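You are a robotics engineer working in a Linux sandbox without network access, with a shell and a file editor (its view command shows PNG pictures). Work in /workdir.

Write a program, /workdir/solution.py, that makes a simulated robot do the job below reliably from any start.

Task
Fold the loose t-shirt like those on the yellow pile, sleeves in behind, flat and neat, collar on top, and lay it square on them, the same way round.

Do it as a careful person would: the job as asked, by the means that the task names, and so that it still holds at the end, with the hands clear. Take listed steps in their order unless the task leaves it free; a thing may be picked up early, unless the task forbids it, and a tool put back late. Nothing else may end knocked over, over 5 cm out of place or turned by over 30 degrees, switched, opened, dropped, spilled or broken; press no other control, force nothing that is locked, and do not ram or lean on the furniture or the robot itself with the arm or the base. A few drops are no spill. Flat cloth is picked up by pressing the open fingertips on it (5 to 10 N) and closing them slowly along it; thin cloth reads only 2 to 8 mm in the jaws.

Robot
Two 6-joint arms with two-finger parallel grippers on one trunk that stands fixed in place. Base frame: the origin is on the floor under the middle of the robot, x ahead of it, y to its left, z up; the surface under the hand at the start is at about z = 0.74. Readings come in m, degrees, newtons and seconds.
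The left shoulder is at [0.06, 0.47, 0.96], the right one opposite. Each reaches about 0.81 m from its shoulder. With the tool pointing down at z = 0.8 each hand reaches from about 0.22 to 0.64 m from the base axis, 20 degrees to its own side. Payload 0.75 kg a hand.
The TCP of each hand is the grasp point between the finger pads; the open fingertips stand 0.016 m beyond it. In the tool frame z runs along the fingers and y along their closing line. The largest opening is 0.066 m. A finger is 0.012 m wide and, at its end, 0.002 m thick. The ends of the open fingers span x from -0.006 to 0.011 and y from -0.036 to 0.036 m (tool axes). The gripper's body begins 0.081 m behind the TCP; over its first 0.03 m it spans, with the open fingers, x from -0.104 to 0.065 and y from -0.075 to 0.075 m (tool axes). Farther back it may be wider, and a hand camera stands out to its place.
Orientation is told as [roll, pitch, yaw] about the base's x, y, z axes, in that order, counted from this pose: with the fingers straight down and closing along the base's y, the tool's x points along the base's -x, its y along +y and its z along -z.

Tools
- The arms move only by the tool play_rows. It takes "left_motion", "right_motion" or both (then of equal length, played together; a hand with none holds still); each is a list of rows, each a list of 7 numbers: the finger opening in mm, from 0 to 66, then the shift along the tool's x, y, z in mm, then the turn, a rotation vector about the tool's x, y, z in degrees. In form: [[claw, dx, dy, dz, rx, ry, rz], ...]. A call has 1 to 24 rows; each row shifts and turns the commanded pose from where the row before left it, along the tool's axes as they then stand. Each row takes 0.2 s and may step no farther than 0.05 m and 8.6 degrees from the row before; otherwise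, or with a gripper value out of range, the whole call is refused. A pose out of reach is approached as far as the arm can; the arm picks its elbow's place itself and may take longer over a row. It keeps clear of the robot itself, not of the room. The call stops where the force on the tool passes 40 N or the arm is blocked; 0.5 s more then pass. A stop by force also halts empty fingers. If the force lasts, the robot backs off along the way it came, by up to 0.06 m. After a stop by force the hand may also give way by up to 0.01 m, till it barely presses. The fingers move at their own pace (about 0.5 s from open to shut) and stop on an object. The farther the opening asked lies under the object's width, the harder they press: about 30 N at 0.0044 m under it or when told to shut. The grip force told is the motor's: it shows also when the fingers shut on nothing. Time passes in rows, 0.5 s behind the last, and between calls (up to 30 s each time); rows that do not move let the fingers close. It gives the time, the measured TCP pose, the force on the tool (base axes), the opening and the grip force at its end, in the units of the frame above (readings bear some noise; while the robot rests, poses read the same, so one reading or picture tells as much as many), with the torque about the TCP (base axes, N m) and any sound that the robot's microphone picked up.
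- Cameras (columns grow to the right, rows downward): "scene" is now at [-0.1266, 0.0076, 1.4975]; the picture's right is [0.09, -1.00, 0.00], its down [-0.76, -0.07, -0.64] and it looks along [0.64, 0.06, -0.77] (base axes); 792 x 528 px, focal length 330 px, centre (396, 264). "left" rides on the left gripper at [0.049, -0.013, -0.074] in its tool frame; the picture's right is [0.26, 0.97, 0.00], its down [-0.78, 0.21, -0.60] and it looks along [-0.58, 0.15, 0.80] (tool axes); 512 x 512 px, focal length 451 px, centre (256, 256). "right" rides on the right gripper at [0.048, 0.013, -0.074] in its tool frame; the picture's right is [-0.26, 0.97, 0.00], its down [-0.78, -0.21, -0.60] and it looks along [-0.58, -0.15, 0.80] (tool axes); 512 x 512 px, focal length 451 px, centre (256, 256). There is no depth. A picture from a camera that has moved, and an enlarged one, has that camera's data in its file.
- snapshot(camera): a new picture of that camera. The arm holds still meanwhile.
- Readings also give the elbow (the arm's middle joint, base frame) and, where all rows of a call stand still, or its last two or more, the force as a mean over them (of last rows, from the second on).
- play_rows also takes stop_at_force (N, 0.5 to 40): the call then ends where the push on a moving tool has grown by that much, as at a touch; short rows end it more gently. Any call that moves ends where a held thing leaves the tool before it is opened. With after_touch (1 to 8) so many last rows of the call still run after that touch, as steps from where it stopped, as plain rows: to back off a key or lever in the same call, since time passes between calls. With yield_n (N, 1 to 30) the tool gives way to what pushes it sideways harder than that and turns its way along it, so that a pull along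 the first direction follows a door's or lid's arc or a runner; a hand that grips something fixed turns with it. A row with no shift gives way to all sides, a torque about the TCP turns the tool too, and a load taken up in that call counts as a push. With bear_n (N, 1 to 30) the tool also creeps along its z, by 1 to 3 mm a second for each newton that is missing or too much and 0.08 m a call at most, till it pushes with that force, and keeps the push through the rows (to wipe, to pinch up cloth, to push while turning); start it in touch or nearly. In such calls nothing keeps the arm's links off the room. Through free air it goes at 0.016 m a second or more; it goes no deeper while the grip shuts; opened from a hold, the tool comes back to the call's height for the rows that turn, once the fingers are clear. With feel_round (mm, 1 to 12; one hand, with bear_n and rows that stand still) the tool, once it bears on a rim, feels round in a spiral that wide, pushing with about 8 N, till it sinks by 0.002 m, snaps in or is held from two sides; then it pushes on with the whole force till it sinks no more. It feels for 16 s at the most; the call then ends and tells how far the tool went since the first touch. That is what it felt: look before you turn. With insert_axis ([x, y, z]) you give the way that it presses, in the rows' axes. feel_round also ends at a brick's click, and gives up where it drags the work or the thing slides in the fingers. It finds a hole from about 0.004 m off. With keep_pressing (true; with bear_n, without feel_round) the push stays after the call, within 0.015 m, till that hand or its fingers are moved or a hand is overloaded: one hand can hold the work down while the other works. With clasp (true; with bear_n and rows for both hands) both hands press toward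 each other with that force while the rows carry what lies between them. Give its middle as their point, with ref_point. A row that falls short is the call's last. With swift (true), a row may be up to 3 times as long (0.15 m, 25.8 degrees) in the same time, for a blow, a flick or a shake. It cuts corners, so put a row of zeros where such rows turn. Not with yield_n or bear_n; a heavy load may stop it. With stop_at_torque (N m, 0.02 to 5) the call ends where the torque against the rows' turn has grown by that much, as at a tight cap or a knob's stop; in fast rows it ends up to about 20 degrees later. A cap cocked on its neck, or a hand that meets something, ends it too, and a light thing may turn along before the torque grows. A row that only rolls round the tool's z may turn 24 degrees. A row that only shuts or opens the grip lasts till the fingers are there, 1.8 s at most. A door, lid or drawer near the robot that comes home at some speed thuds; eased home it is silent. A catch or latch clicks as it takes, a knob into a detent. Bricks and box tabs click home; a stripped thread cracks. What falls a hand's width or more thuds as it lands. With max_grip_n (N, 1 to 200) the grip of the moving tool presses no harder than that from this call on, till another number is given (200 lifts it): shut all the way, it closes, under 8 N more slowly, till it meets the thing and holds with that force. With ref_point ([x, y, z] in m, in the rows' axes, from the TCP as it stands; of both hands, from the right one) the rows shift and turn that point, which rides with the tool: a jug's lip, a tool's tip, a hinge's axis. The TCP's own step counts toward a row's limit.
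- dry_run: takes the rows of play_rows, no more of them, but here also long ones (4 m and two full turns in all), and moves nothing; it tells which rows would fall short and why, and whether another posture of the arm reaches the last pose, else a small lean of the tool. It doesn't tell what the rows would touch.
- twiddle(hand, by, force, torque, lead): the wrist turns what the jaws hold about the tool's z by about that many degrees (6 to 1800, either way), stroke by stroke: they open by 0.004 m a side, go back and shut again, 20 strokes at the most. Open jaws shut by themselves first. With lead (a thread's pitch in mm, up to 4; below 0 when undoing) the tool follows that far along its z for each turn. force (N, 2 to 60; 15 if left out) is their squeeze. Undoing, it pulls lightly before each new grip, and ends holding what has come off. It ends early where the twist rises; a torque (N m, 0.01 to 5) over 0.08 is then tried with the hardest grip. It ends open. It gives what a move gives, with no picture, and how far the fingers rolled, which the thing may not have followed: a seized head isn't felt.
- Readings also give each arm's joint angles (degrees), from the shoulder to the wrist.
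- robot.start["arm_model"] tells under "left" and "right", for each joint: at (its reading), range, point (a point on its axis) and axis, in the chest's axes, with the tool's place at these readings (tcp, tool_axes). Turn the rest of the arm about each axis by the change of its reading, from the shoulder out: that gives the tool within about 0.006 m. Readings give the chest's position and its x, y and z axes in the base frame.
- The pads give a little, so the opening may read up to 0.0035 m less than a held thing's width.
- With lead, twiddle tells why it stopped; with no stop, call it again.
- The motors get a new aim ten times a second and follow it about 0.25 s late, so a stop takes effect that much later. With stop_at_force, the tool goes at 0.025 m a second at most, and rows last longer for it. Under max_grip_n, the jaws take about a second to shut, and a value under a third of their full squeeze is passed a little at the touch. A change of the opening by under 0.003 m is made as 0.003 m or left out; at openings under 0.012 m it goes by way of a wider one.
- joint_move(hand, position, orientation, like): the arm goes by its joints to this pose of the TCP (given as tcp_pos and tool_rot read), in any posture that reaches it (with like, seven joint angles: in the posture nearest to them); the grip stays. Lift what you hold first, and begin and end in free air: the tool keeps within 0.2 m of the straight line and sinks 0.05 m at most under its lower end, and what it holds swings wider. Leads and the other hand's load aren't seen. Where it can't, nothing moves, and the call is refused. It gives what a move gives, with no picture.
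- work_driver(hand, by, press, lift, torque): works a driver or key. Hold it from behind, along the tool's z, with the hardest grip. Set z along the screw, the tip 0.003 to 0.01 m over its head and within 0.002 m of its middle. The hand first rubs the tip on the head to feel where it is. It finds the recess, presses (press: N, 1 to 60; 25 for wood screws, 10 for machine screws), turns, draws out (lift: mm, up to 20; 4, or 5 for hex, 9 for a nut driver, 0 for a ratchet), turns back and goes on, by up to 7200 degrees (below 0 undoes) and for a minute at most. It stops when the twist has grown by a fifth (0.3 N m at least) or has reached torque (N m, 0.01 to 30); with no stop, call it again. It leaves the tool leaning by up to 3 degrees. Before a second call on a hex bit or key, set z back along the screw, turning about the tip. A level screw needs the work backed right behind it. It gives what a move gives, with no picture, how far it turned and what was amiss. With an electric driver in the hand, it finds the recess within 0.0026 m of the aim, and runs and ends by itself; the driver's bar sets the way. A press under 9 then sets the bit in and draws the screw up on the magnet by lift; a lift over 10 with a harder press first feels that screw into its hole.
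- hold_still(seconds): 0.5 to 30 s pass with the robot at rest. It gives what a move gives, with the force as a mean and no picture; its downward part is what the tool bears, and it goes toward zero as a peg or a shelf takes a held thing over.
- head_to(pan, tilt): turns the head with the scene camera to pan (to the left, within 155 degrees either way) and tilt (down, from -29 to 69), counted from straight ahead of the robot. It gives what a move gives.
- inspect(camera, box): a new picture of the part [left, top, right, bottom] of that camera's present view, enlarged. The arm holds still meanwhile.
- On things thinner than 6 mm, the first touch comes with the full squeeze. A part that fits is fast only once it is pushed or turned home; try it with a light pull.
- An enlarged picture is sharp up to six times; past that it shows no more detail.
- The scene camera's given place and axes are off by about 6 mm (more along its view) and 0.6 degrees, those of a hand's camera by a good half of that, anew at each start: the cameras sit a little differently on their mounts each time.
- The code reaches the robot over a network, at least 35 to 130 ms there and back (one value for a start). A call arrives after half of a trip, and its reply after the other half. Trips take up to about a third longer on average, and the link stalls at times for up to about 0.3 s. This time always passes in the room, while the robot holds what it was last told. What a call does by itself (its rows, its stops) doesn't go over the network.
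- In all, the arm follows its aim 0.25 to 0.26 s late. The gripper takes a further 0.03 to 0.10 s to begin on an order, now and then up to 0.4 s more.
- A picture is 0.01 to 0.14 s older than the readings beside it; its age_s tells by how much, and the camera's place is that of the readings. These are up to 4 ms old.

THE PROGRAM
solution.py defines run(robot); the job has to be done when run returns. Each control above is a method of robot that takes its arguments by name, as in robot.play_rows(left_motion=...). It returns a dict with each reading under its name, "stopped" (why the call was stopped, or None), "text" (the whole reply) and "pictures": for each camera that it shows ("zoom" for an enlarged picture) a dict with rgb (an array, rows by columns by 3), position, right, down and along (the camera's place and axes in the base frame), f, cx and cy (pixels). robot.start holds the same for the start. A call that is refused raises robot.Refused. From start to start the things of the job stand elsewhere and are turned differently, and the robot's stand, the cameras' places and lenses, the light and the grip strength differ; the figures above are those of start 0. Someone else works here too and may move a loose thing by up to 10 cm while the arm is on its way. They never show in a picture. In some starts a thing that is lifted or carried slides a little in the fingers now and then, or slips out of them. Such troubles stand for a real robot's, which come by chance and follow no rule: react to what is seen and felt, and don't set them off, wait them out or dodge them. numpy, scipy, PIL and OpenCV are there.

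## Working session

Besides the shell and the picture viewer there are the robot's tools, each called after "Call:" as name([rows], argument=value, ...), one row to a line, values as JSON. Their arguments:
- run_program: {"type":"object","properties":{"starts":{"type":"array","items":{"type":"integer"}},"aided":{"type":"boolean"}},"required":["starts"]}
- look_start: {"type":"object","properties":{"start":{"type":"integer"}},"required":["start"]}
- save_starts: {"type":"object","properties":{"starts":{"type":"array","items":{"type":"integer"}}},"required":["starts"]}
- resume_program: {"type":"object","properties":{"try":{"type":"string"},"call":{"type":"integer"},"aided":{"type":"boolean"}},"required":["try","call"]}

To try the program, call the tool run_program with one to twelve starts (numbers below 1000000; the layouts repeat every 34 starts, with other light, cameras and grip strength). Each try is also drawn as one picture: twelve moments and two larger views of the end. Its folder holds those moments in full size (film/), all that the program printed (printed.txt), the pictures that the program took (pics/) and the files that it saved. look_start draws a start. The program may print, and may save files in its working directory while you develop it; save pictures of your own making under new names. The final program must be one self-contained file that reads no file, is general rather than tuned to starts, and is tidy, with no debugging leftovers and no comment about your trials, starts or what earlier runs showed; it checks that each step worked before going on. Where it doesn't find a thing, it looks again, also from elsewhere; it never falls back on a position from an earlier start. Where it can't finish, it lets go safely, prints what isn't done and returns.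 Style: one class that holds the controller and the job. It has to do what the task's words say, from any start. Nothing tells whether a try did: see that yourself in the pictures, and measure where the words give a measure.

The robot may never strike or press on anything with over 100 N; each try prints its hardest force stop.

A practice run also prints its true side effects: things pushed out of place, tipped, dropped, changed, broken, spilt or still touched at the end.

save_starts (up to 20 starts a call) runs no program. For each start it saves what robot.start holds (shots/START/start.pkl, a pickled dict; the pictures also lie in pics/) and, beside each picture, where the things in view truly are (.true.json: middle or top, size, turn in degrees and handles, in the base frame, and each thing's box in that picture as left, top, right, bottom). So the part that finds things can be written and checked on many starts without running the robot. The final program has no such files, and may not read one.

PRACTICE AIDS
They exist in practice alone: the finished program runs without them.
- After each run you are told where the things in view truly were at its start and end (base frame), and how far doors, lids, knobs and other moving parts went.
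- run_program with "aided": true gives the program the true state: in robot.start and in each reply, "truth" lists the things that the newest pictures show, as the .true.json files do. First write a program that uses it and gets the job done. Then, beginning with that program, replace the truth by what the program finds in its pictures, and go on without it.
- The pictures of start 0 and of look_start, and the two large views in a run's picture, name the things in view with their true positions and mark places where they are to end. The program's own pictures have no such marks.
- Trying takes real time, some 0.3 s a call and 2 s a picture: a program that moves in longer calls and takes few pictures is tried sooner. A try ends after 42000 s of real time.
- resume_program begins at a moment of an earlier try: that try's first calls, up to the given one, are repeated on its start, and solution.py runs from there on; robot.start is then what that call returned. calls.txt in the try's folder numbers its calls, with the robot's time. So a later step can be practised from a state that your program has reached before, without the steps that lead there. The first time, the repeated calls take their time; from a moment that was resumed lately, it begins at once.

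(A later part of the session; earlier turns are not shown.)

View /workdir/view/a.png

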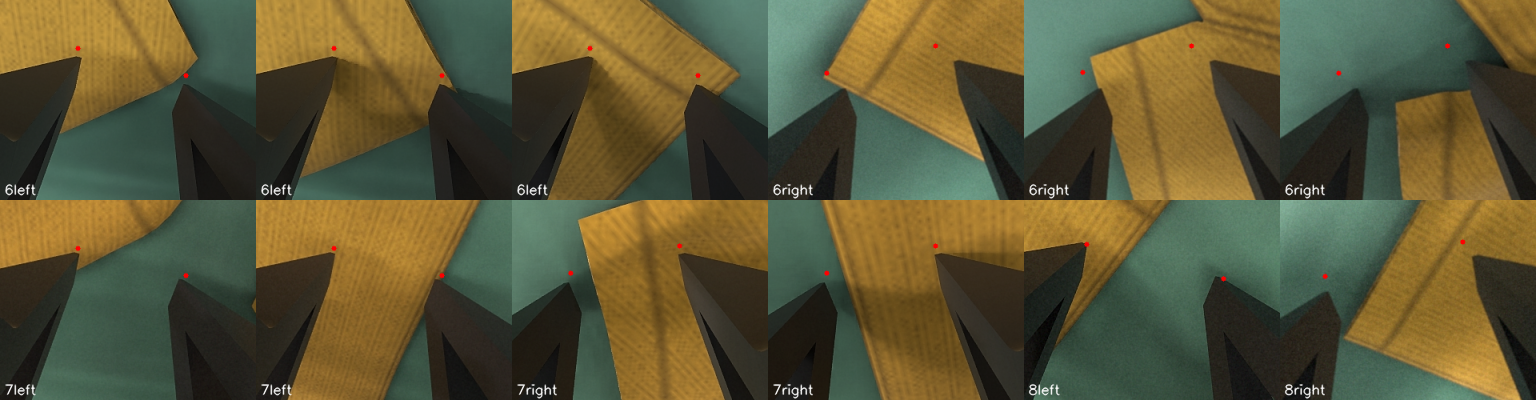

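```bash
cd /workdir; ls; ls dev; ls runs; wc -l dev/*.py; cat dev/core.py
```

```text
dev
pics
runs
shots
solution.py
start0
view
core.py
e1.py
e2.py
e3.py
e4.py
e5.py
fake.py
geo.py
ids.py
lib.py
lib2.py
mont.py
show.py
t1.py
t2.py
t3.py
vis.py
002_start0
003_start0
003_start1
003_start2
003_start3
004_start0
004_start1
004_start2
004_start3
004_start4
004_start5
005_start0
005_start1
005_start2
005_start3
005_start4
005_start5
005_start6
005_start7
005_start8
005_start9
006_start0
006_start1
006_start10
006_start11
006_start2
006_start3
006_start4
006_start5
006_start6
006_start7
006_start8
006_start9
  259 dev/core.py
   21 dev/e1.py
   31 dev/e2.py
   44 dev/e3.py
  101 dev/e4.py
   82 dev/e5.py
   43 dev/fake.py
   33 dev/geo.py
    4 dev/ids.py
  101 dev/lib.py
  136 dev/lib2.py
   16 dev/mont.py
   32 dev/show.py
   28 dev/t1.py
    7 dev/t2.py
    8 dev/t3.py
  105 dev/vis.py
 1051 total
"""Fold the loose t-shirt and lay it on the pile of folded ones."""
import cv2
import numpy as np
from scipy.optimize import least_squares
from scipy.spatial import cKDTree
from scipy.spatial.transform import Rotation

HANDS = ("left", "right")
SIDE = {"left": 1, "right": -1}
SHOULDER = {"left": np.array([0.06, 0.47, 0.96]), "right": np.array([0.06, -0.47, 0.96])}
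UP = np.array([0.0, 0.0, 1.0])
DOWNWARD = np.diag([-1.0, 1.0, -1.0])   # tool axes with the fingers straight down
TIP = np.array([0.004, 0.0, 0.016])     # the fingertips' middle, in tool axes
TABLE = 0.741


# Geometry. A frame is (x, y, yaw) on the table; in it, u runs along the yaw and v to its left.

def heading(deg):
    return np.array([np.cos(np.radians(deg)), np.sin(np.radians(deg)), 0.0])


def spin(deg):
    c, s, _ = heading(deg)
    return np.array([[c, -s], [s, c]])


def unit(v):
    return v / np.linalg.norm(v)


def wrap(deg):
    return (deg + 180) % 360 - 180


def flat(p, height=0.0):
    return np.array([p[0], p[1], TABLE + height])


def place(frame, u, v, height=0.0):
    return flat(np.asarray(frame[:2]) + spin(frame[2]) @ [u, v], height)


def local(frame, points):
    return (np.asarray(points)[..., :2] - frame[:2]) @ spin(frame[2])


def turn(axis, deg):
    return Rotation.from_rotvec(unit(np.asarray(axis, float)) * np.radians(deg)).as_matrix()


def twist(a, b):
    """The rotation vector, in a's axes, that takes orientation a to b."""
    return Rotation.from_matrix(a.T @ b).as_rotvec()


def blend(a, b, share):
    return a @ Rotation.from_rotvec(twist(a, b) * share).as_matrix()


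def tool(yaw, lean=0.0):
    """Fingers down, closing across the yaw and leaning so that they point along it."""
    return turn(UP, yaw) @ turn([0, 1, 0], -lean) @ DOWNWARD


def reaches(hand, tip, axes):
    wrist = tip - axes @ TIP - 0.2 * axes[:, 2] - SHOULDER[hand]
    out, up = np.hypot(*wrist[:2]), wrist[2]
    if up > 0.156 * out:
        return np.hypot(out, up) < 0.595
    return out < 0.3 or np.hypot(out - 0.302, up - 0.047) < 0.293


def leaned(hand, tip, axes):
    """The orientation, leaned away from the shoulder as far as it takes to reach the place."""
    hinge = np.cross(tip - SHOULDER[hand], UP)
    tries = [turn(hinge, deg) @ axes for deg in range(56)]
    return next((t for t in tries if reaches(hand, tip, t)), tries[40])


def level(hand, tip, yaw, least=0):
    """Like leaned, but with both fingertips kept at one height."""
    way = np.sign((tip - SHOULDER[hand]) @ heading(yaw))
    tries = [tool(yaw, way * deg) for deg in range(least, 48)]
    return next((t for t in tries if reaches(hand, tip - 0.01 * UP, t)), tries[-1])


# Pictures

def project(pic, points):
    d = np.asarray(points, float) - pic["position"]
    uv = np.stack([d @ pic["right"], d @ pic["down"]], -1) / (d @ pic["along"])[..., None]
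    return pic["f"] * uv + [pic["cx"], pic["cy"]]


def ground(pic, uv, z):
    uv = (np.asarray(uv, float) - [pic["cx"], pic["cy"]]) / pic["f"]
    ray = pic["along"] + uv[..., :1] * pic["right"] + uv[..., 1:] * pic["down"]
    return pic["position"] + ray * (z - pic["position"][2]) / np.minimum(ray[..., 2:], -1e-3)


def colours(rgb):
    """Masks of yellow cloth and of the green table."""
    r, g, b = cv2.split(cv2.GaussianBlur(rgb.astype(np.float32), (0, 0), 1.0) + 1)
    yellow = (b < 0.52 * r) & (b < 0.68 * g) & (g > 0.55 * r) & (g < 0.97 * r)
    green = (g > 1.12 * r) & (g > 0.95 * b)
    lit = np.maximum(r, g)
    bright = np.percentile(lit[yellow | green], 70) if (yellow | green).any() else 255
    return yellow & (lit > 0.4 * bright), green & (lit > 0.25 * bright)


def border(pic, z):
    """Points where cloth meets bare table, on the plane at height z."""
    k = np.ones((3, 3), np.uint8)
    yellow, green = (cv2.morphologyEx(m.astype(np.uint8), cv2.MORPH_OPEN, k, iterations=2)
                     for m in colours(pic["rgb"]))
    v, u = np.nonzero((yellow - cv2.erode(yellow, k)) & cv2.dilate(green, k, iterations=6))
    points = ground(pic, np.stack([u, v], -1), z)[:, :2]
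    return points[np.unique(np.round(points / 0.002), axis=0, return_index=True)[1]]


def outlines(pic, z, cell=0.002):
    """The outlines of the yellow things on the plane at height z, the largest first."""
    xs, ys = np.arange(0.14, 0.9, cell), np.arange(-0.5, 0.8, cell)
    x, y = np.meshgrid(xs, ys)
    uv = project(pic, np.stack([x, y, np.full_like(x, z)], -1)).astype(np.float32)
    mask = cv2.remap(colours(pic["rgb"])[0].astype(np.float32), uv[..., 0], uv[..., 1], cv2.INTER_LINEAR)
    mask = cv2.morphologyEx((mask > 0.5).astype(np.uint8), cv2.MORPH_CLOSE, np.ones((3, 3), np.uint8))
    found = cv2.findContours(mask, cv2.RETR_EXTERNAL, cv2.CHAIN_APPROX_NONE)[0]
    found = [c[:, 0] * cell + [xs[0], ys[0]] for c in found]
    return sorted((c for c in found if area(c) > 0.015), key=area, reverse=True)


def area(outline):
    return cv2.contourArea(outline.astype(np.float32))


def centroid(outline):
    m = cv2.moments(outline.astype(np.float32) * 1000)
    return np.array([m["m10"], m["m01"]]) / m["m00"] / 1000


def measure_shirt(outline):
    """The frame (hem's middle, toward the collar) and the measures of a shirt that lies open."""
    middle = centroid(outline)
    tree = cKDTree(outline - middle)

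    def lopsided(yaw):
        mirrored = ((outline[::3] - middle) @ spin(yaw) * [1, -1]) @ spin(yaw).T
        return np.minimum(tree.query(mirrored)[0], 0.03).mean()

    yaw = min(np.arange(0, 180, 2.0), key=lopsided)
    yaw = min(np.arange(yaw - 2, yaw + 2, 0.25), key=lopsided)
    uv = (outline - middle) @ spin(yaw)
    if uv[np.argmax(np.abs(uv[:, 1])), 0] < 0:
        yaw, uv = yaw - 180, -uv
    hem = np.median(uv[(uv[:, 0] < 0) & (np.abs(uv[:, 1]) < 0.1), 0])
    uv = uv - [hem, 0]
    length = uv[:, 0].max()
    half = np.median(np.abs(uv[np.abs(uv[:, 0] / length - 0.28) < 0.18, 1]))
    cuff = np.mean([uv[np.argmax(s * uv[:, 1] + 0.25 * uv[:, 0])] * [1, s] for s in (1, -1)], 0)
    frame = np.r_[middle + spin(yaw) @ [hem, 0], yaw]
    return frame, dict(outline=uv, length=length, half=half, cuff=cuff, lopsided=lopsided(yaw))


def register(model, points, about, span, swing=6.0, tol=0.004):
    """The shift and the turn about a point that lay the model on the points, and the share that fits."""
    tree, seen = cKDTree(model - about), points - about

    def gaps(x):
        return tree.query((seen - x[:2]) @ spin(x[2]))[0]

    def cost(x):
        return np.minimum(gaps(x), 2 * tol).mean()

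    grid = np.arange(-span, span + 1e-6, 0.004)
    starts = (np.array([x, y, a]) for x in grid for y in grid for a in np.arange(-swing, swing + 0.1, 6.0))
    best = min(starts, key=lambda x: cost(x) + 0.01 * np.hypot(*x[:2]))
    steps = np.array([[3, 0, 0], [0, 3, 0], [0, 0, 3000], [2, 2, 0], [2, -2, 0]]) / 1000
    for scale in (1, 0.5, 0.25, 0.12):
        for _ in range(10):
            better = min([best, *(best + scale * steps), *(best - scale * steps)], key=cost)
            if better is best:
                break
            best = better
    return best[:2], best[2], (gaps(best) < tol).mean()


def fit_line(a, b):
    line = np.array([0.0, np.median(b)])
    for tol in (0.03, 0.015, 0.008, 0.004):
        line = np.polyfit(a, b, 1, w=1 / (1 + ((b - np.polyval(line, a)) / tol) ** 2))
    return line


def fit_corners(outline, yaw):
    """Corners (back left, back right, front right, front left) and yaw of a four-sided outline."""
    middle = centroid(outline)
    for _ in range(2):
        uv = (outline - middle) @ spin(yaw)
        low, high = np.percentile(uv, [4, 96], axis=0)
        n = (2 * uv - low - high) / (high - low)
        sides = [fit_line(*uv[(s * n[:, 1] > 0.3) & (np.abs(n[:, 0]) < 0.78)].T) for s in (1, -1)]
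        ends = [fit_line(*uv[(s * n[:, 0] > 0.3) & (np.abs(n[:, 1]) < 0.7)].T[::-1]) for s in (-1, 1)]
        corners = []
        for side, end in ((sides[0], ends[0]), (sides[1], ends[0]), (sides[1], ends[1]), (sides[0], ends[1])):
            u = (end[0] * side[1] + end[1]) / (1 - end[0] * side[0])
            corners.append(middle + spin(yaw) @ [u, np.polyval(side, u)])
        yaw += np.degrees(np.arctan((sides[0][0] + sides[1][0]) / 2))
    return np.array(corners), yaw


def box_gaps(eye, outline, frame, size):
    """How far the outline's points lie outside the silhouette of a box on the table."""
    length, width, height = size
    foot = np.array([place(frame, u * length, v * width)[:2] for u in (-0.5, 0.5) for v in (-0.5, 0.5)])
    top = eye[:2] + (foot - eye[:2]) * (eye[2] - TABLE) / (eye[2] - TABLE - height)
    points = np.vstack([foot, top])
    hull = points[cv2.convexHull(points.astype(np.float32), returnPoints=False)[:, 0]]
    edges = np.roll(hull, -1, 0) - hull
    normals = edges[:, ::-1] * [1, -1] / np.linalg.norm(edges, axis=1)[:, None]
    return (outline @ normals.T - (hull * normals).sum(1)).max(1)


def fit_box(eye, outline, size=None):
    """The frame and size of the box whose silhouette on the table is this outline, and the misfit."""
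    middle = centroid(outline)
    guess = np.array([0.2, 0.17, 0.063] if size is None else size)
    trust = 1.0 if size is None else 30.0

    def misfit(x):
        return np.r_[box_gaps(eye, outline[::2], x[:3] * [1, 1, 300], x[3:]), (x[3:] - guess) * trust]

    fits = [least_squares(misfit, np.r_[middle, yaw / 300, guess], loss="soft_l1", f_scale=0.003)
            for yaw in (-60, -20, 20, 60)]
    best = min(fits, key=lambda fit: fit.cost)
    (x, y, yaw), size = best.x[:3] * [1, 1, 300], best.x[3:]
    if size[0] < size[1]:
        yaw, size = yaw + 90, size[[1, 0, 2]]
    return np.array([x, y, (yaw + 90) % 180 - 90]), size, np.abs(best.fun).mean()


def mount_error(pic, tcp, axes, gap):
    """How far right and down a hand camera sits off its stated place, by where the fingertips show."""
    lit = cv2.GaussianBlur(pic["rgb"].astype(np.float32), (0, 0), 1.0)[..., :2].max(-1)
    tips = np.array([tcp + axes @ [0.011, s * gap / 2, 0.016] for s in (-1, 1)])
    offsets = []
    for uv, way in zip(project(pic, tips), ([0.6, -0.8], [-0.6, -0.8])):
        corner = np.maximum(uv.astype(int) - 45, 0)
        patch = lit[corner[1]:corner[1] + 90, corner[0]:corner[0] + 90]
        low, high = np.percentile(patch, [3, 70])
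        dark = (patch < low + 0.4 * (high - low)).astype(np.uint8)
        dark = np.argwhere(cv2.morphologyEx(dark, cv2.MORPH_OPEN, np.ones((3, 3), np.uint8)))[:, ::-1]
        if len(dark) < 50:
            return None
        offsets.append(corner + dark[np.argmax(dark @ way)] - uv)
    if np.linalg.norm(offsets[0] - offsets[1]) > 20:
        return None
    return -np.mean(offsets, 0) * ((tips.mean(0) - pic["position"]) @ pic["along"]) / pic["f"]
```

```bash
cd /workdir/dev; cat lib.py lib2.py e5.py
```

```text
import time, pickle
import numpy as np
import cv2
from scipy.spatial.transform import Rotation as Rot, Slerp

R0 = np.diag([-1.0, 1.0, -1.0])
SH = {'left': np.array([0.06, 0.47, 0.96]), 'right': np.array([0.06, -0.47, 0.96])}
HANDS = ('left', 'right')
np.set_printoptions(precision=4, suppress=True, linewidth=200)

def rpy2R(rpy):
    return Rot.from_euler('xyz', rpy, degrees=True).as_matrix() @ R0
def R2rpy(R):
    return Rot.from_matrix(R @ R0).as_euler('xyz', degrees=True)
def rv(axis, deg):
    a = np.array(axis, float)
    return Rot.from_rotvec(a / np.linalg.norm(a) * np.radians(deg)).as_matrix()
def tool(yaw, lean=0.0, roll=0.0):
    """yaw about z; lean>0 tips fingers toward the yawed +x."""
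    return rv([0,0,1], yaw) @ rv([0,1,0], -lean) @ rv([1,0,0], roll) @ R0

class Bot:
    def __init__(s, robot):
        s.r = robot
        s.last = robot.start
        s.cmd = {h: s.pose(h) for h in HANDS}
        s.gap = {h: (66.0 if robot.start[h+'_finger_gap'] > 0.06 else (0.0 if robot.start[h+'_finger_force']>3 else 1000*robot.start[h+'_finger_gap'])) for h in HANDS}
        s.t0 = time.time()
        s.n = 0
    def pose(s, h):
        return np.array(s.last[h + '_tcp_pos'], float), rpy2R(s.last[h + '_tool_rot'])
    def log(s, tag, hands=HANDS):
        l = s.last
        out = f"[{tag}] t={l['time']:.1f} real={time.time()-s.t0:.0f} stop={l['stopped']}"
        for h in hands:
            p, R = s.pose(h)
            out += f"\n   {h[0]} p={p} err={1000*(p-s.cmd[h][0]).round(4)} rerr={np.degrees(Rot.from_matrix(R@s.cmd[h][1].T).as_rotvec()).round(1)} F={l[h+'_wrist_force']} gap={l[h+'_finger_gap']} g={l[h+'_finger_force']}"
        print(out, flush=True)
    def truth(s):
        for t in s.last.get('truth', []) or []:
            if 'loose' in t['name']: print('   truth', {k: v for k, v in t.items() if k not in ('box','name')})
    def play(s, paths, **kw):
        """paths: hand -> list of (p, R, gap), one per row"""
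        n = len(next(iter(paths.values())))
        for i in range(0, n, 24):
            args = {}
            for h, path in paths.items():
                p, R = s.cmd[h]
                rows = []
                for q, Q, g in path[i:i+24]:
                    d = R.T @ (q - p) * 1000
                    w = np.degrees(Rot.from_matrix(R.T @ Q).as_rotvec())
                    rows.append([float(g), *map(float, d), *map(float, w)])
                    p, R = q, Q
                    s.gap[h] = g
                s.cmd[h] = (np.array(p), R)
                args[h + '_motion'] = rows
            s.last = s.r.play_rows(**args, **kw)
            note = [x for x in s.last['text'].split('\n') if x and not x.startswith(('left_', 'right_', 'time', 'chest', 'head', 'left joints', 'right joints', 'stops so far', 'truth'))]
            if note: print('   NOTE', note)
            if s.last['stopped'] or any('now the measured' in x for x in note):
                for h in paths: s.cmd[h] = s.pose(h)
                break
        return s.last
    def line(s, goals, step=0.04, turn=8.0, nmin=1, start=None):
        n = nmin
        st = start or {h: (*s.cmd[h], s.gap[h]) for h in goals}
        G = {}
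        for h, (q, Q, g) in goals.items():
            p, R, g0 = st[h]
            q = p if q is None else np.array(q, float); Q = R if Q is None else Q; g = g0 if g is None else g
            G[h] = (q, Q, g)
            n = max(n, int(np.ceil(np.linalg.norm(q - p) / step)), int(np.ceil(np.degrees(Rot.from_matrix(R.T @ Q).magnitude()) / turn)))
        paths = {}
        for h, (q, Q, g) in G.items():
            p, R, g0 = st[h]
            w = Rot.from_matrix(R.T @ Q).as_rotvec()
            paths[h] = [(p + (q - p) * k / n, R @ Rot.from_rotvec(w * k / n).as_matrix(), g0 + (g - g0) * k / n) for k in range(1, n + 1)]
        return paths
    def move(s, step=0.04, turn=8.0, nmin=1, kw=None, **goals):
        return s.play(s.line(goals, step, turn, nmin), **(kw or {}))
    def via(s, seq, step=0.04, turn=8.0, **kw):
        st = {h: (*s.cmd[h], s.gap[h]) for h in seq[0]}
        paths = {h: [] for h in seq[0]}
        for goals in seq:
            P = s.line(goals, step, turn, start=st)
            for h in P:
                paths[h] += P[h]; st[h] = P[h][-1]
        return s.play(paths, **kw)
    def snap(s, cam, name=None, box=None):
        r = s.r.inspect(camera=cam, box=box) if box else s.r.snapshot(camera=cam)
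        pic = r['pictures']['zoom' if box else cam]
        s.last = {**s.last, **r}
        if name:
            pickle.dump({'pic': pic, 'read': {k: v for k, v in r.items() if k != 'pictures'}}, open(name + '.pkl', 'wb'))
        return pic

def proj(pic, P):
    d = np.asarray(P, float) - pic['position']
    z = d @ pic['along']
    return np.stack([pic['cx'] + pic['f'] * (d @ pic['right']) / z, pic['cy'] + pic['f'] * (d @ pic['down']) / z], -1)
import builtins
_LOG = open('log.txt', 'w')
def print(*a, **k):
    builtins.print(*a, file=_LOG, flush=True)
UP = np.array([0, 0, 1.0]); ZT = 0.741; REACH = 0.597; TIP = np.array([0.004, 0, 0.016])
def dirv(deg): return np.array([np.cos(np.radians(deg)), np.sin(np.radians(deg)), 0.0])
def reach_ok(h, tip, R): return np.linalg.norm(tip - R @ TIP - 0.2 * R[:, 2] - SH[h]) <= REACH
def leaned(h, tip, R):
    d = tip - SH[h]; d[2] = 0; ax = np.cross(d, UP)
    for a in range(0, 70):
        Q = rv(ax, a) @ R
        if reach_ok(h, tip, Q): break
    return Q
def level(h, tip, yaw, least=0):
    sg = np.sign((tip - SH[h]) @ dirv(yaw))
    for a in range(least, 50):
        Q = tool(yaw, sg * a)
        if reach_ok(h, tip + 0.01 * UP, Q): break
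    return Q
def P(tip, R, g): return (np.array(tip) - R @ TIP, R, g)
def PL(h, tip, R, g): return P(tip, leaned(h, np.array(tip), R), g)
def v3(p, z=ZT): return np.array([p[0], p[1], z])
class Frame:
    def __init__(s, o, yaw): s.o = v3(o); s.yaw = yaw; s.U = dirv(yaw); s.V = dirv(yaw + 90)
    def __call__(s, u, v, z=0.0): return s.o + u * s.U + v * s.V + z * UP
    def local(s, p): return (np.asarray(p)[..., :2] - s.o[:2]) @ rot2(s.yaw)
PARK = {'left': ([0.28, 0.49, 1.06], tool(-30), None), 'right': ([0.30, -0.30, 1.05], tool(30), None)}
class Job(Bot):
    k = 0
    def __init__(s, robot):
        super().__init__(robot); s.mount = {h: [] for h in HANDS}; s.bias = {h: np.zeros(3) for h in HANDS}
    def tip(s, h):
        p, R = s.pose(h); return p + R @ TIP
    def ctip(s, h):
        p, R = s.cmd[h]; return p + R @ TIP
    def look(s, name, park=True, z=0.744):
        if park:
            s.move(step=0.048, turn=8.5, **PARK)
            if max(np.linalg.norm(s.pose(h)[0] - s.cmd[h][0]) for h in HANDS) > 0.015:
                s.log('RESYNC'); s.cmd = {h: s.pose(h) for h in HANDS}
        if not hasattr(s, 'box'):
            s.last = s.r.head_to(pan=15, tilt=50)
            pic = s.snap('scene')
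            uv = proj(pic, [[0.2, -0.28, .74], [0.2, 0.6, .74], [0.8, -0.28, .74], [0.75, 0.6, .82]])
            s.box = [int(max(0, uv[:, 0].min())), int(max(0, uv[:, 1].min())), int(min(791, uv[:, 0].max())), int(min(527, uv[:, 1].max()))]
        s.k += 1
        pic = s.snap('scene', f'v{s.k:02d}_{name}', box=s.box); s.log(name, ()); s.truth()
        if park:
            B = [c for a, c in blobs(pic, z) if centroid(c)[1] < 0.33]
            s.outline = B[0] if B else None
        return pic
    def hand(s, h, name):
        s.k += 1
        pic = dict(s.snap(h, f'v{s.k:02d}_{name}_{h}'))
        gap = s.last[h + '_finger_gap']
        if gap > 0.012:
            d = apex_shift(pic, *s.pose(h), gap)
            if d is not None: s.mount[h].append(d)
        if s.mount[h]:
            d = np.median(s.mount[h], 0); pic['position'] = pic['position'] + d[0] * pic['right'] + d[1] * pic['down']
        return pic
    def slide(s, A, B, pts, top=0.0, press=0.008, yaws=None):
        """Press at two places of the cloth and take frame A to frame B."""
        turn = B.yaw - A.yaw; c = np.mean(list(pts.values()), 0)
        n = int(max(abs(turn) / 7, max(np.linalg.norm(B(*p) - A(*p)) for p in pts.values()) / 0.022, 3)) + 1
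        def at(f, z):
            F = Frame(A(*c) + f * (B(*c) - A(*c)), A.yaw + f * turn)
            return {h: PL(h, F(*(np.array(p) - c), z), tool((yaws or {'left': -45, 'right': 45})[h] + (f - 0.5) * turn), 30) for h, p in pts.items()}
        s.via([at(0, top + 0.06), at(0, top + 0.02)], step=0.047, turn=8.4)
        s.via([at(0, top + 0.004), at(0, -press), at(0, -press)] + [at(k / n, -press) for k in range(1, n + 1)] + [at(1, -press), at(1, top + 0.02), at(1, top + 0.06)], step=0.047, turn=8.4)
        s.log('slid')
    def aim(s, h, g, name, span):
        pic = s.hand(h, name); pts = thin(border(pic, ZT + g.get('zedge', 0.002)))
        about = g['mid0'][:2]
        guess = g['mid'][:2] - about
        pts = pts[np.linalg.norm(pts - g['mid'][:2], axis=1) < g.get('radius', 0.075)] if len(pts) else pts
        if len(pts) < 25: print('   no border', h); return
        t, a, q = register(s.outline, pts - guess, about, span=span)
        print(f'   aim {h} n={len(pts)} t={(t*1000).round(1)} total={((t+guess)*1000).round(1)} a={a:.1f} q={q:.2f} mount={(np.median(s.mount[h],0)*1000).round(1) if s.mount[h] else None}')
        if q > 0.6: g['mid'] = v3(about + guess + t)
    def pinch(s, G, press=0.008, top=0.0):
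        """G: hand -> dict(pt (inner finger), out (unit), w (m), R)"""
        for h, g in G.items():
            g['mid0'] = g['pt'] + g['out'] * g['w'] / 2; g['mid'] = g['mid0'].copy()
        s.via([{h: PL(h, g['mid'] + (top + z) * UP, g['R'], g['w'] * 1000) for h, g in G.items()} for z in (0.075, 0.028)], step=0.047, turn=8.4)
        s.log('above', G)
        for h, g in G.items(): s.aim(h, g, 'above', 0.028)
        todo = list(G)
        for attempt in range(3):
            paths = {}
            for h in todo:
                g = G[h]; c = v3(s.ctip(h) + g['mid'] - s.tip(h)) if attempt else g['mid']
                c = s.ctip(h) + np.clip(c - s.ctip(h), -0.03, 0.03); c = v3(c)
                pts = [v3(s.ctip(h), ZT + top + 0.012)] * (2 if attempt else 0) + [c + z * UP for z in (top + 0.018, top + 0.008, top / 2, -press)]
                paths[h] = [P(q, g['R'], g['w'] * 1000) for q in pts]
            s.play(paths); s.log('pressed', todo)
            bad = []
            for h in todo:
                g = G[h]; s.aim(h, g, 'pressed', 0.012)
                e = g['mid'] - s.tip(h); ea, eb = e @ g['out'], e @ np.cross(UP, g['out'])
                print(f'   off {h} along={ea*1000:.1f} across={eb*1000:.1f}')
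                if abs(ea) > g.get('tol', 0.004) or abs(eb) > 1.8 * g.get('tol', 0.004): bad.append(h)
            todo = bad
            if not todo: break
        n = int(max(g['w'] for g in G.values()) * 1000 - 9) // 5 + 1
        s.play({h: [(*s.cmd[h], x) for x in list(np.linspace(g['w'] * 1000, 9, n + 1)[1:]) + [0]] for h, g in G.items()})
        s.log('pinched', G)
        for h, g in G.items():
            s.hand(h, 'pinched'); g['at'] = v3(s.tip(h))
    def arc(s, G, n=14, hk=0.8, zend=0.016):
        """G: hand -> dict(at, travel, R, Rend)"""
        paths = {}
        for h, g in G.items():
            a = g['at']; b = a + g['travel']; d = np.linalg.norm(b - a) / 2
            w = Rot.from_matrix(g['R'].T @ g['Rend']).as_rotvec()
            path = []
            for k in range(1, n + 1):
                f = k / n; t = np.pi * f
                c = 0.5 * (f + (1 - np.cos(t)) / 2)
                tip = a + (b - a) * c + UP * (g.get('hk', hk) * d * np.sin(t) + g.get('zend', zend) * f + 0.003 * (1 - f))
                path.append({h: PL(h, tip, g['R'] @ Rot.from_rotvec(w * f).as_matrix(), 0)})
            paths[h] = path
        s.via([{h: paths[h][k][h] for h in G} for k in range(n)], step=0.048, turn=8.5); s.log('arc', G)
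    def release(s, G, w=24, ahead=0.008):
        seq = []
        for fwd, z, gap in ((0, 0, w), (0.3, 0.004, w), (0.8, 0.016, w), (1, 0.04, w), (1, 0.08, w)):
            seq.append({h: PL(h, s.ctip(h) + g['travel'] / np.linalg.norm(g['travel']) * ahead * fwd + z * UP, s.cmd[h][1], gap) for h, g in G.items()})
        s.via(seq, step=0.048, turn=8.5); s.log('released', ())
    def track(s, shape, F, keep):
        """The shirt's frame anew, from the part of its outline that is not folded."""
        M = shape['outline']; M = M[keep(M)]
        W = F.o[:2] + M @ rot2(F.yaw).T; about = W.mean(0)
        t, a, q = register(s.outline, W[::4], about, span=0.04, turn=12)
        o = (F.o[:2] - about - t) @ rot2(a) + about
        print('   track', t, a, q)
        return Frame(o, F.yaw - a)
def piles(b, tag):
    pic = b.snap('scene', f'v{b.k:02d}_{tag}'); b.k += 1
    out = sorted([t for t in b.last.get('truth', []) if t['name'] == 'folded t-shirt'], key=lambda t: -t['centre'][2])
    print('PILE', tag, [(t['centre'], t['yaw']) for t in out]); return out
def bite(b, G, press, shift, lift=0.03, let=True):
    for h, g in G.items():
        g['mid0'] = g['pt'] + g['out'] * g['w'] / 2; g['mid'] = g['mid0'].copy()
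        g['R'] = rv(np.cross(UP, g['out']), g['bias']) @ g['R']
    b.via([{h: PL(h, g['mid'] + z * UP, g['R'], g['w'] * 1000) for h, g in G.items()} for z in (0.075, 0.02)], step=0.047, turn=8.4)
    for h, g in G.items(): b.aim(h, g, 'above', 0.028)
    paths = {}
    for h, g in G.items():
        rad = v3(g['mid']) - v3(SH[h]); rad /= np.linalg.norm(rad)
        c = g['mid'] - 0.0005 * press * rad
        paths[h] = [P(c + z * UP, g['R'], g['w'] * 1000) for z in (0.018, 0.008, 0.0, -press / 1000, -press / 1000)]
    b.play(paths); b.log('pressed', G)
    for h, g in G.items():
        b.aim(h, g, 'pressed', 0.012); e = g['mid'] - b.tip(h); g['e'] = (e @ g['out'] * 1000, e @ np.cross(UP, g['out']) * 1000)
    n = int(max(g['w'] for g in G.values()) * 1000 - 9) // 5 + 1
    b.play({h: [P(b.ctip(h) - shift * g['out'] * (g['w'] - x / 1000) / 2, g['R'], x) for x in list(np.linspace(g['w'] * 1000, 9, n + 1)[1:]) + [0]] for h, g in G.items()})
    b.log('pinched', G)
    for h, g in G.items(): g['gap0'] = b.last[h + '_finger_gap']; g['Fz'] = b.last[h + '_wrist_force'][2]
    b.via([{h: PL(h, v3(b.ctip(h), ZT + z) - g['out'] * z * 0.6, g['R'], 0) for h, g in G.items()} for z in (0.005, lift)], step=0.02)
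    for h, g in G.items():
        b.hand(h, 'lifted'); print(f"RES {h[0]} {g['name']} a={g['a']} w={g['w']*1000:.0f} bias={g['bias']} press={press} shift={shift} e=({g['e'][0]:.0f},{g['e'][1]:.0f}) Fz={g['Fz']} gap={g['gap0']*1000:.1f}/{b.last[h+'_finger_gap']*1000:.1f}")
    if let:
        b.via([{h: PL(h, g['mid'] + z * UP + g['out'] * o, g['R'], gap) for h, g in G.items()} for z, o, gap in ((0.014, 0.005, 0), (0.014, 0.005, 30), (0.03, 0.01, 30), (0.08, 0.01, 30))], step=0.047)
def tilt_test(b, h, at, yaw):
    R = tool(yaw); at = v3(at)
    b.via([{h: P(at + z * UP, R, 66)} for z in (0.08, 0.02, 0.005, -0.009)], step=0.047); b.hand(h, 'tilt')
    for a in (0, 3, 6, 9, 6, 3, 0, -3, -6, -9, -6, -3, 0):
        Q = R @ rv([1, 0, 0], a); b.play({h: [P(at - 0.009 * UP, Q, 66)]})
        p, M = b.pose(h); print(f"TILT {h[0]} {at[:2]} yaw={yaw} cmd={a} read={np.degrees(Rot.from_matrix(R.T@M).as_rotvec())[0]:.1f} z={b.tip(h)[2]*1000:.1f} Fz={b.last[h+'_wrist_force'][2]} T={np.dot(b.last[h+'_torque'],R[:,0]):.2f}")
    b.via([{h: P(at + 0.08 * UP, R, 66)}], step=0.047)
def run(robot):
    sid = start_id(robot); print('start', sid)
    b = Job(robot); b.look('start')
    sh = shirt_shape(b.outline); S = Frame(sh['o'], sh['yaw'])
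    if sid < 6:
        top = piles(b, 'p0')[0]; Pf = Frame(top['centre'], top['yaw'] + 90); zp = 0.803 - ZT
        def away(): b.move(step=0.048, turn=8.5, **PARK)
        if sid in (0, 1):
            d = (0.012, 0.024)[sid]; R = tool(0)
            for k, (u0, mv) in enumerate((((0, -0.02), (0.05, 0, 0)), ((0.05, -0.02), (-0.06, 0, 0)))):
                a = Pf(*u0, zp); mv = np.array(mv)
                b.via([{'left': P(a + z * UP, R, 60)} for z in (0.08, 0.015, 0, -d)], step=0.04); b.log('press', ['left'])
                b.via([{'left': P(a + mv - d * UP, R, 60)}], step=0.01); b.log('drag', ['left'])
                b.via([{'left': P(a + mv + 0.08 * UP, R, 60)}], step=0.03); away(); piles(b, 'drag')
        if sid == 2:
            R = tool(Pf.yaw, 15); a = Pf(-0.14, 0, 0.012)
            b.via([{'left': P(a + z * UP, R, 60)} for z in (0.15, 0.02, 0)], step=0.04); b.log('down', ['left'])
            b.via([{'left': P(a + Pf.U * 0.075, R, 60)}], step=0.01); b.log('push', ['left'])
            b.via([{'left': P(a + Pf.U * 0.055, R, 60)}, {'left': P(a + Pf.U * 0.055 + 0.15 * UP, R, 60)}], step=0.04); away(); piles(b, 'push')
        if sid == 3:
            R = tool(Pf.yaw, 0); a = Pf(0.14, -0.02, 0.012)
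            b.via([{'left': P(a + z * UP, R, 60)} for z in (0.15, 0.02, 0)], step=0.04); b.log('down', ['left'])
            b.via([{'left': P(a - Pf.U * 0.085, R, 60)}], step=0.01); b.log('push', ['left'])
            b.via([{'left': P(a - Pf.U * 0.065, R, 60)}, {'left': P(a - Pf.U * 0.065 + 0.15 * UP, R, 60)}], step=0.04); away(); piles(b, 'push')
        if sid in (0, 1, 2, 3):
            tilt_test(b, 'right', (0.42, -0.27), 0); tilt_test(b, 'right', (0.42, -0.27), 60); tilt_test(b, 'right', (0.3, -0.25), 0)
            b.move(step=0.048, turn=8.5, **PARK)
            return
        o2 = dirv(S.yaw + 76); pt = S(*sh['tip']) - o2 * 0.045
        G = {'left': dict(name='slv', a=45, pt=pt, out=o2, w=0.04, bias=0, R=level('left', pt, S.yaw - 14))}
        bite(b, G, 11, 1, let=False); R = G['left']['R']
        b.via([{'left': P(q, R, 0)} for q in (Pf(0.04, -0.14, zp + 0.05), Pf(0.03, 0.0, zp + 0.04), Pf(0.03, 0.07, zp + 0.015))], step=0.025); b.log('drawn', ['left'])
        b.release({'left': dict(travel=Pf.V)}); b.look('on'); piles(b, 'on')
        d = 0.006 if sid == 4 else 0.012; a = Pf(0.02, -0.04, zp); R = tool(Pf.yaw + 90); mv = Pf.V * 0.06
        b.via([{'left': P(a + z * UP, R, 60)} for z in (0.08, 0.015, 0, -d)], step=0.04); b.log('press', ['left']); b.hand('left', 'press')
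        b.via([{'left': P(a + mv - d * UP, R, 60)}], step=0.012); b.log('drag', ['left']); b.hand('left', 'drag')
        b.via([{'left': P(a + mv + 0.08 * UP, R, 60)}], step=0.03); b.look('slid'); piles(b, 'slid')
        return
    a, w, bias, press, shift = {6: (34, 30, 0, 10, 1), 7: (34, 30, 0, 10, 0), 8: (30, 38, 4, 10, 1), 9: (30, 38, 0, 10, 0), 10: (26, 36, 6, 12, 1), 11: (42, 38, 0, 10, 1)}[sid]
    def corner(h, name, sd, c, deg):
        o2 = dirv(S.yaw + sd * deg); pt = S(c[0], sd * c[1]) - o2 * a / 1000
        return dict(name=name, a=a, pt=pt, out=o2, w=w / 1000, bias=bias, R=level(h, pt + o2 * w / 2000, S.yaw + sd * (deg - 90)))
    cuff = (sh['tip'][0] - 0.092, sh['tip'][1] - 0.049)
    for G in ({'left': corner('left', 'slv', 1, sh['tip'], 76), 'right': corner('right', 'hem', -1, (0, sh['half']), 135)},
              {'left': corner('left', 'hem', 1, (0.012, sh['half'] - 0.002), 110), 'right': corner('right', 'cuff', -1, cuff, 120)},
              {'left': corner('left', 'edge', 1, (0.15, sh['half']), 90), 'right': corner('right', 'edge', -1, (0.12, sh['half']), 90)}):
        bite(b, G, press, shift); b.look('after')
        S = b.track(sh, S, lambda M: M[:, 0] > -1)
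```

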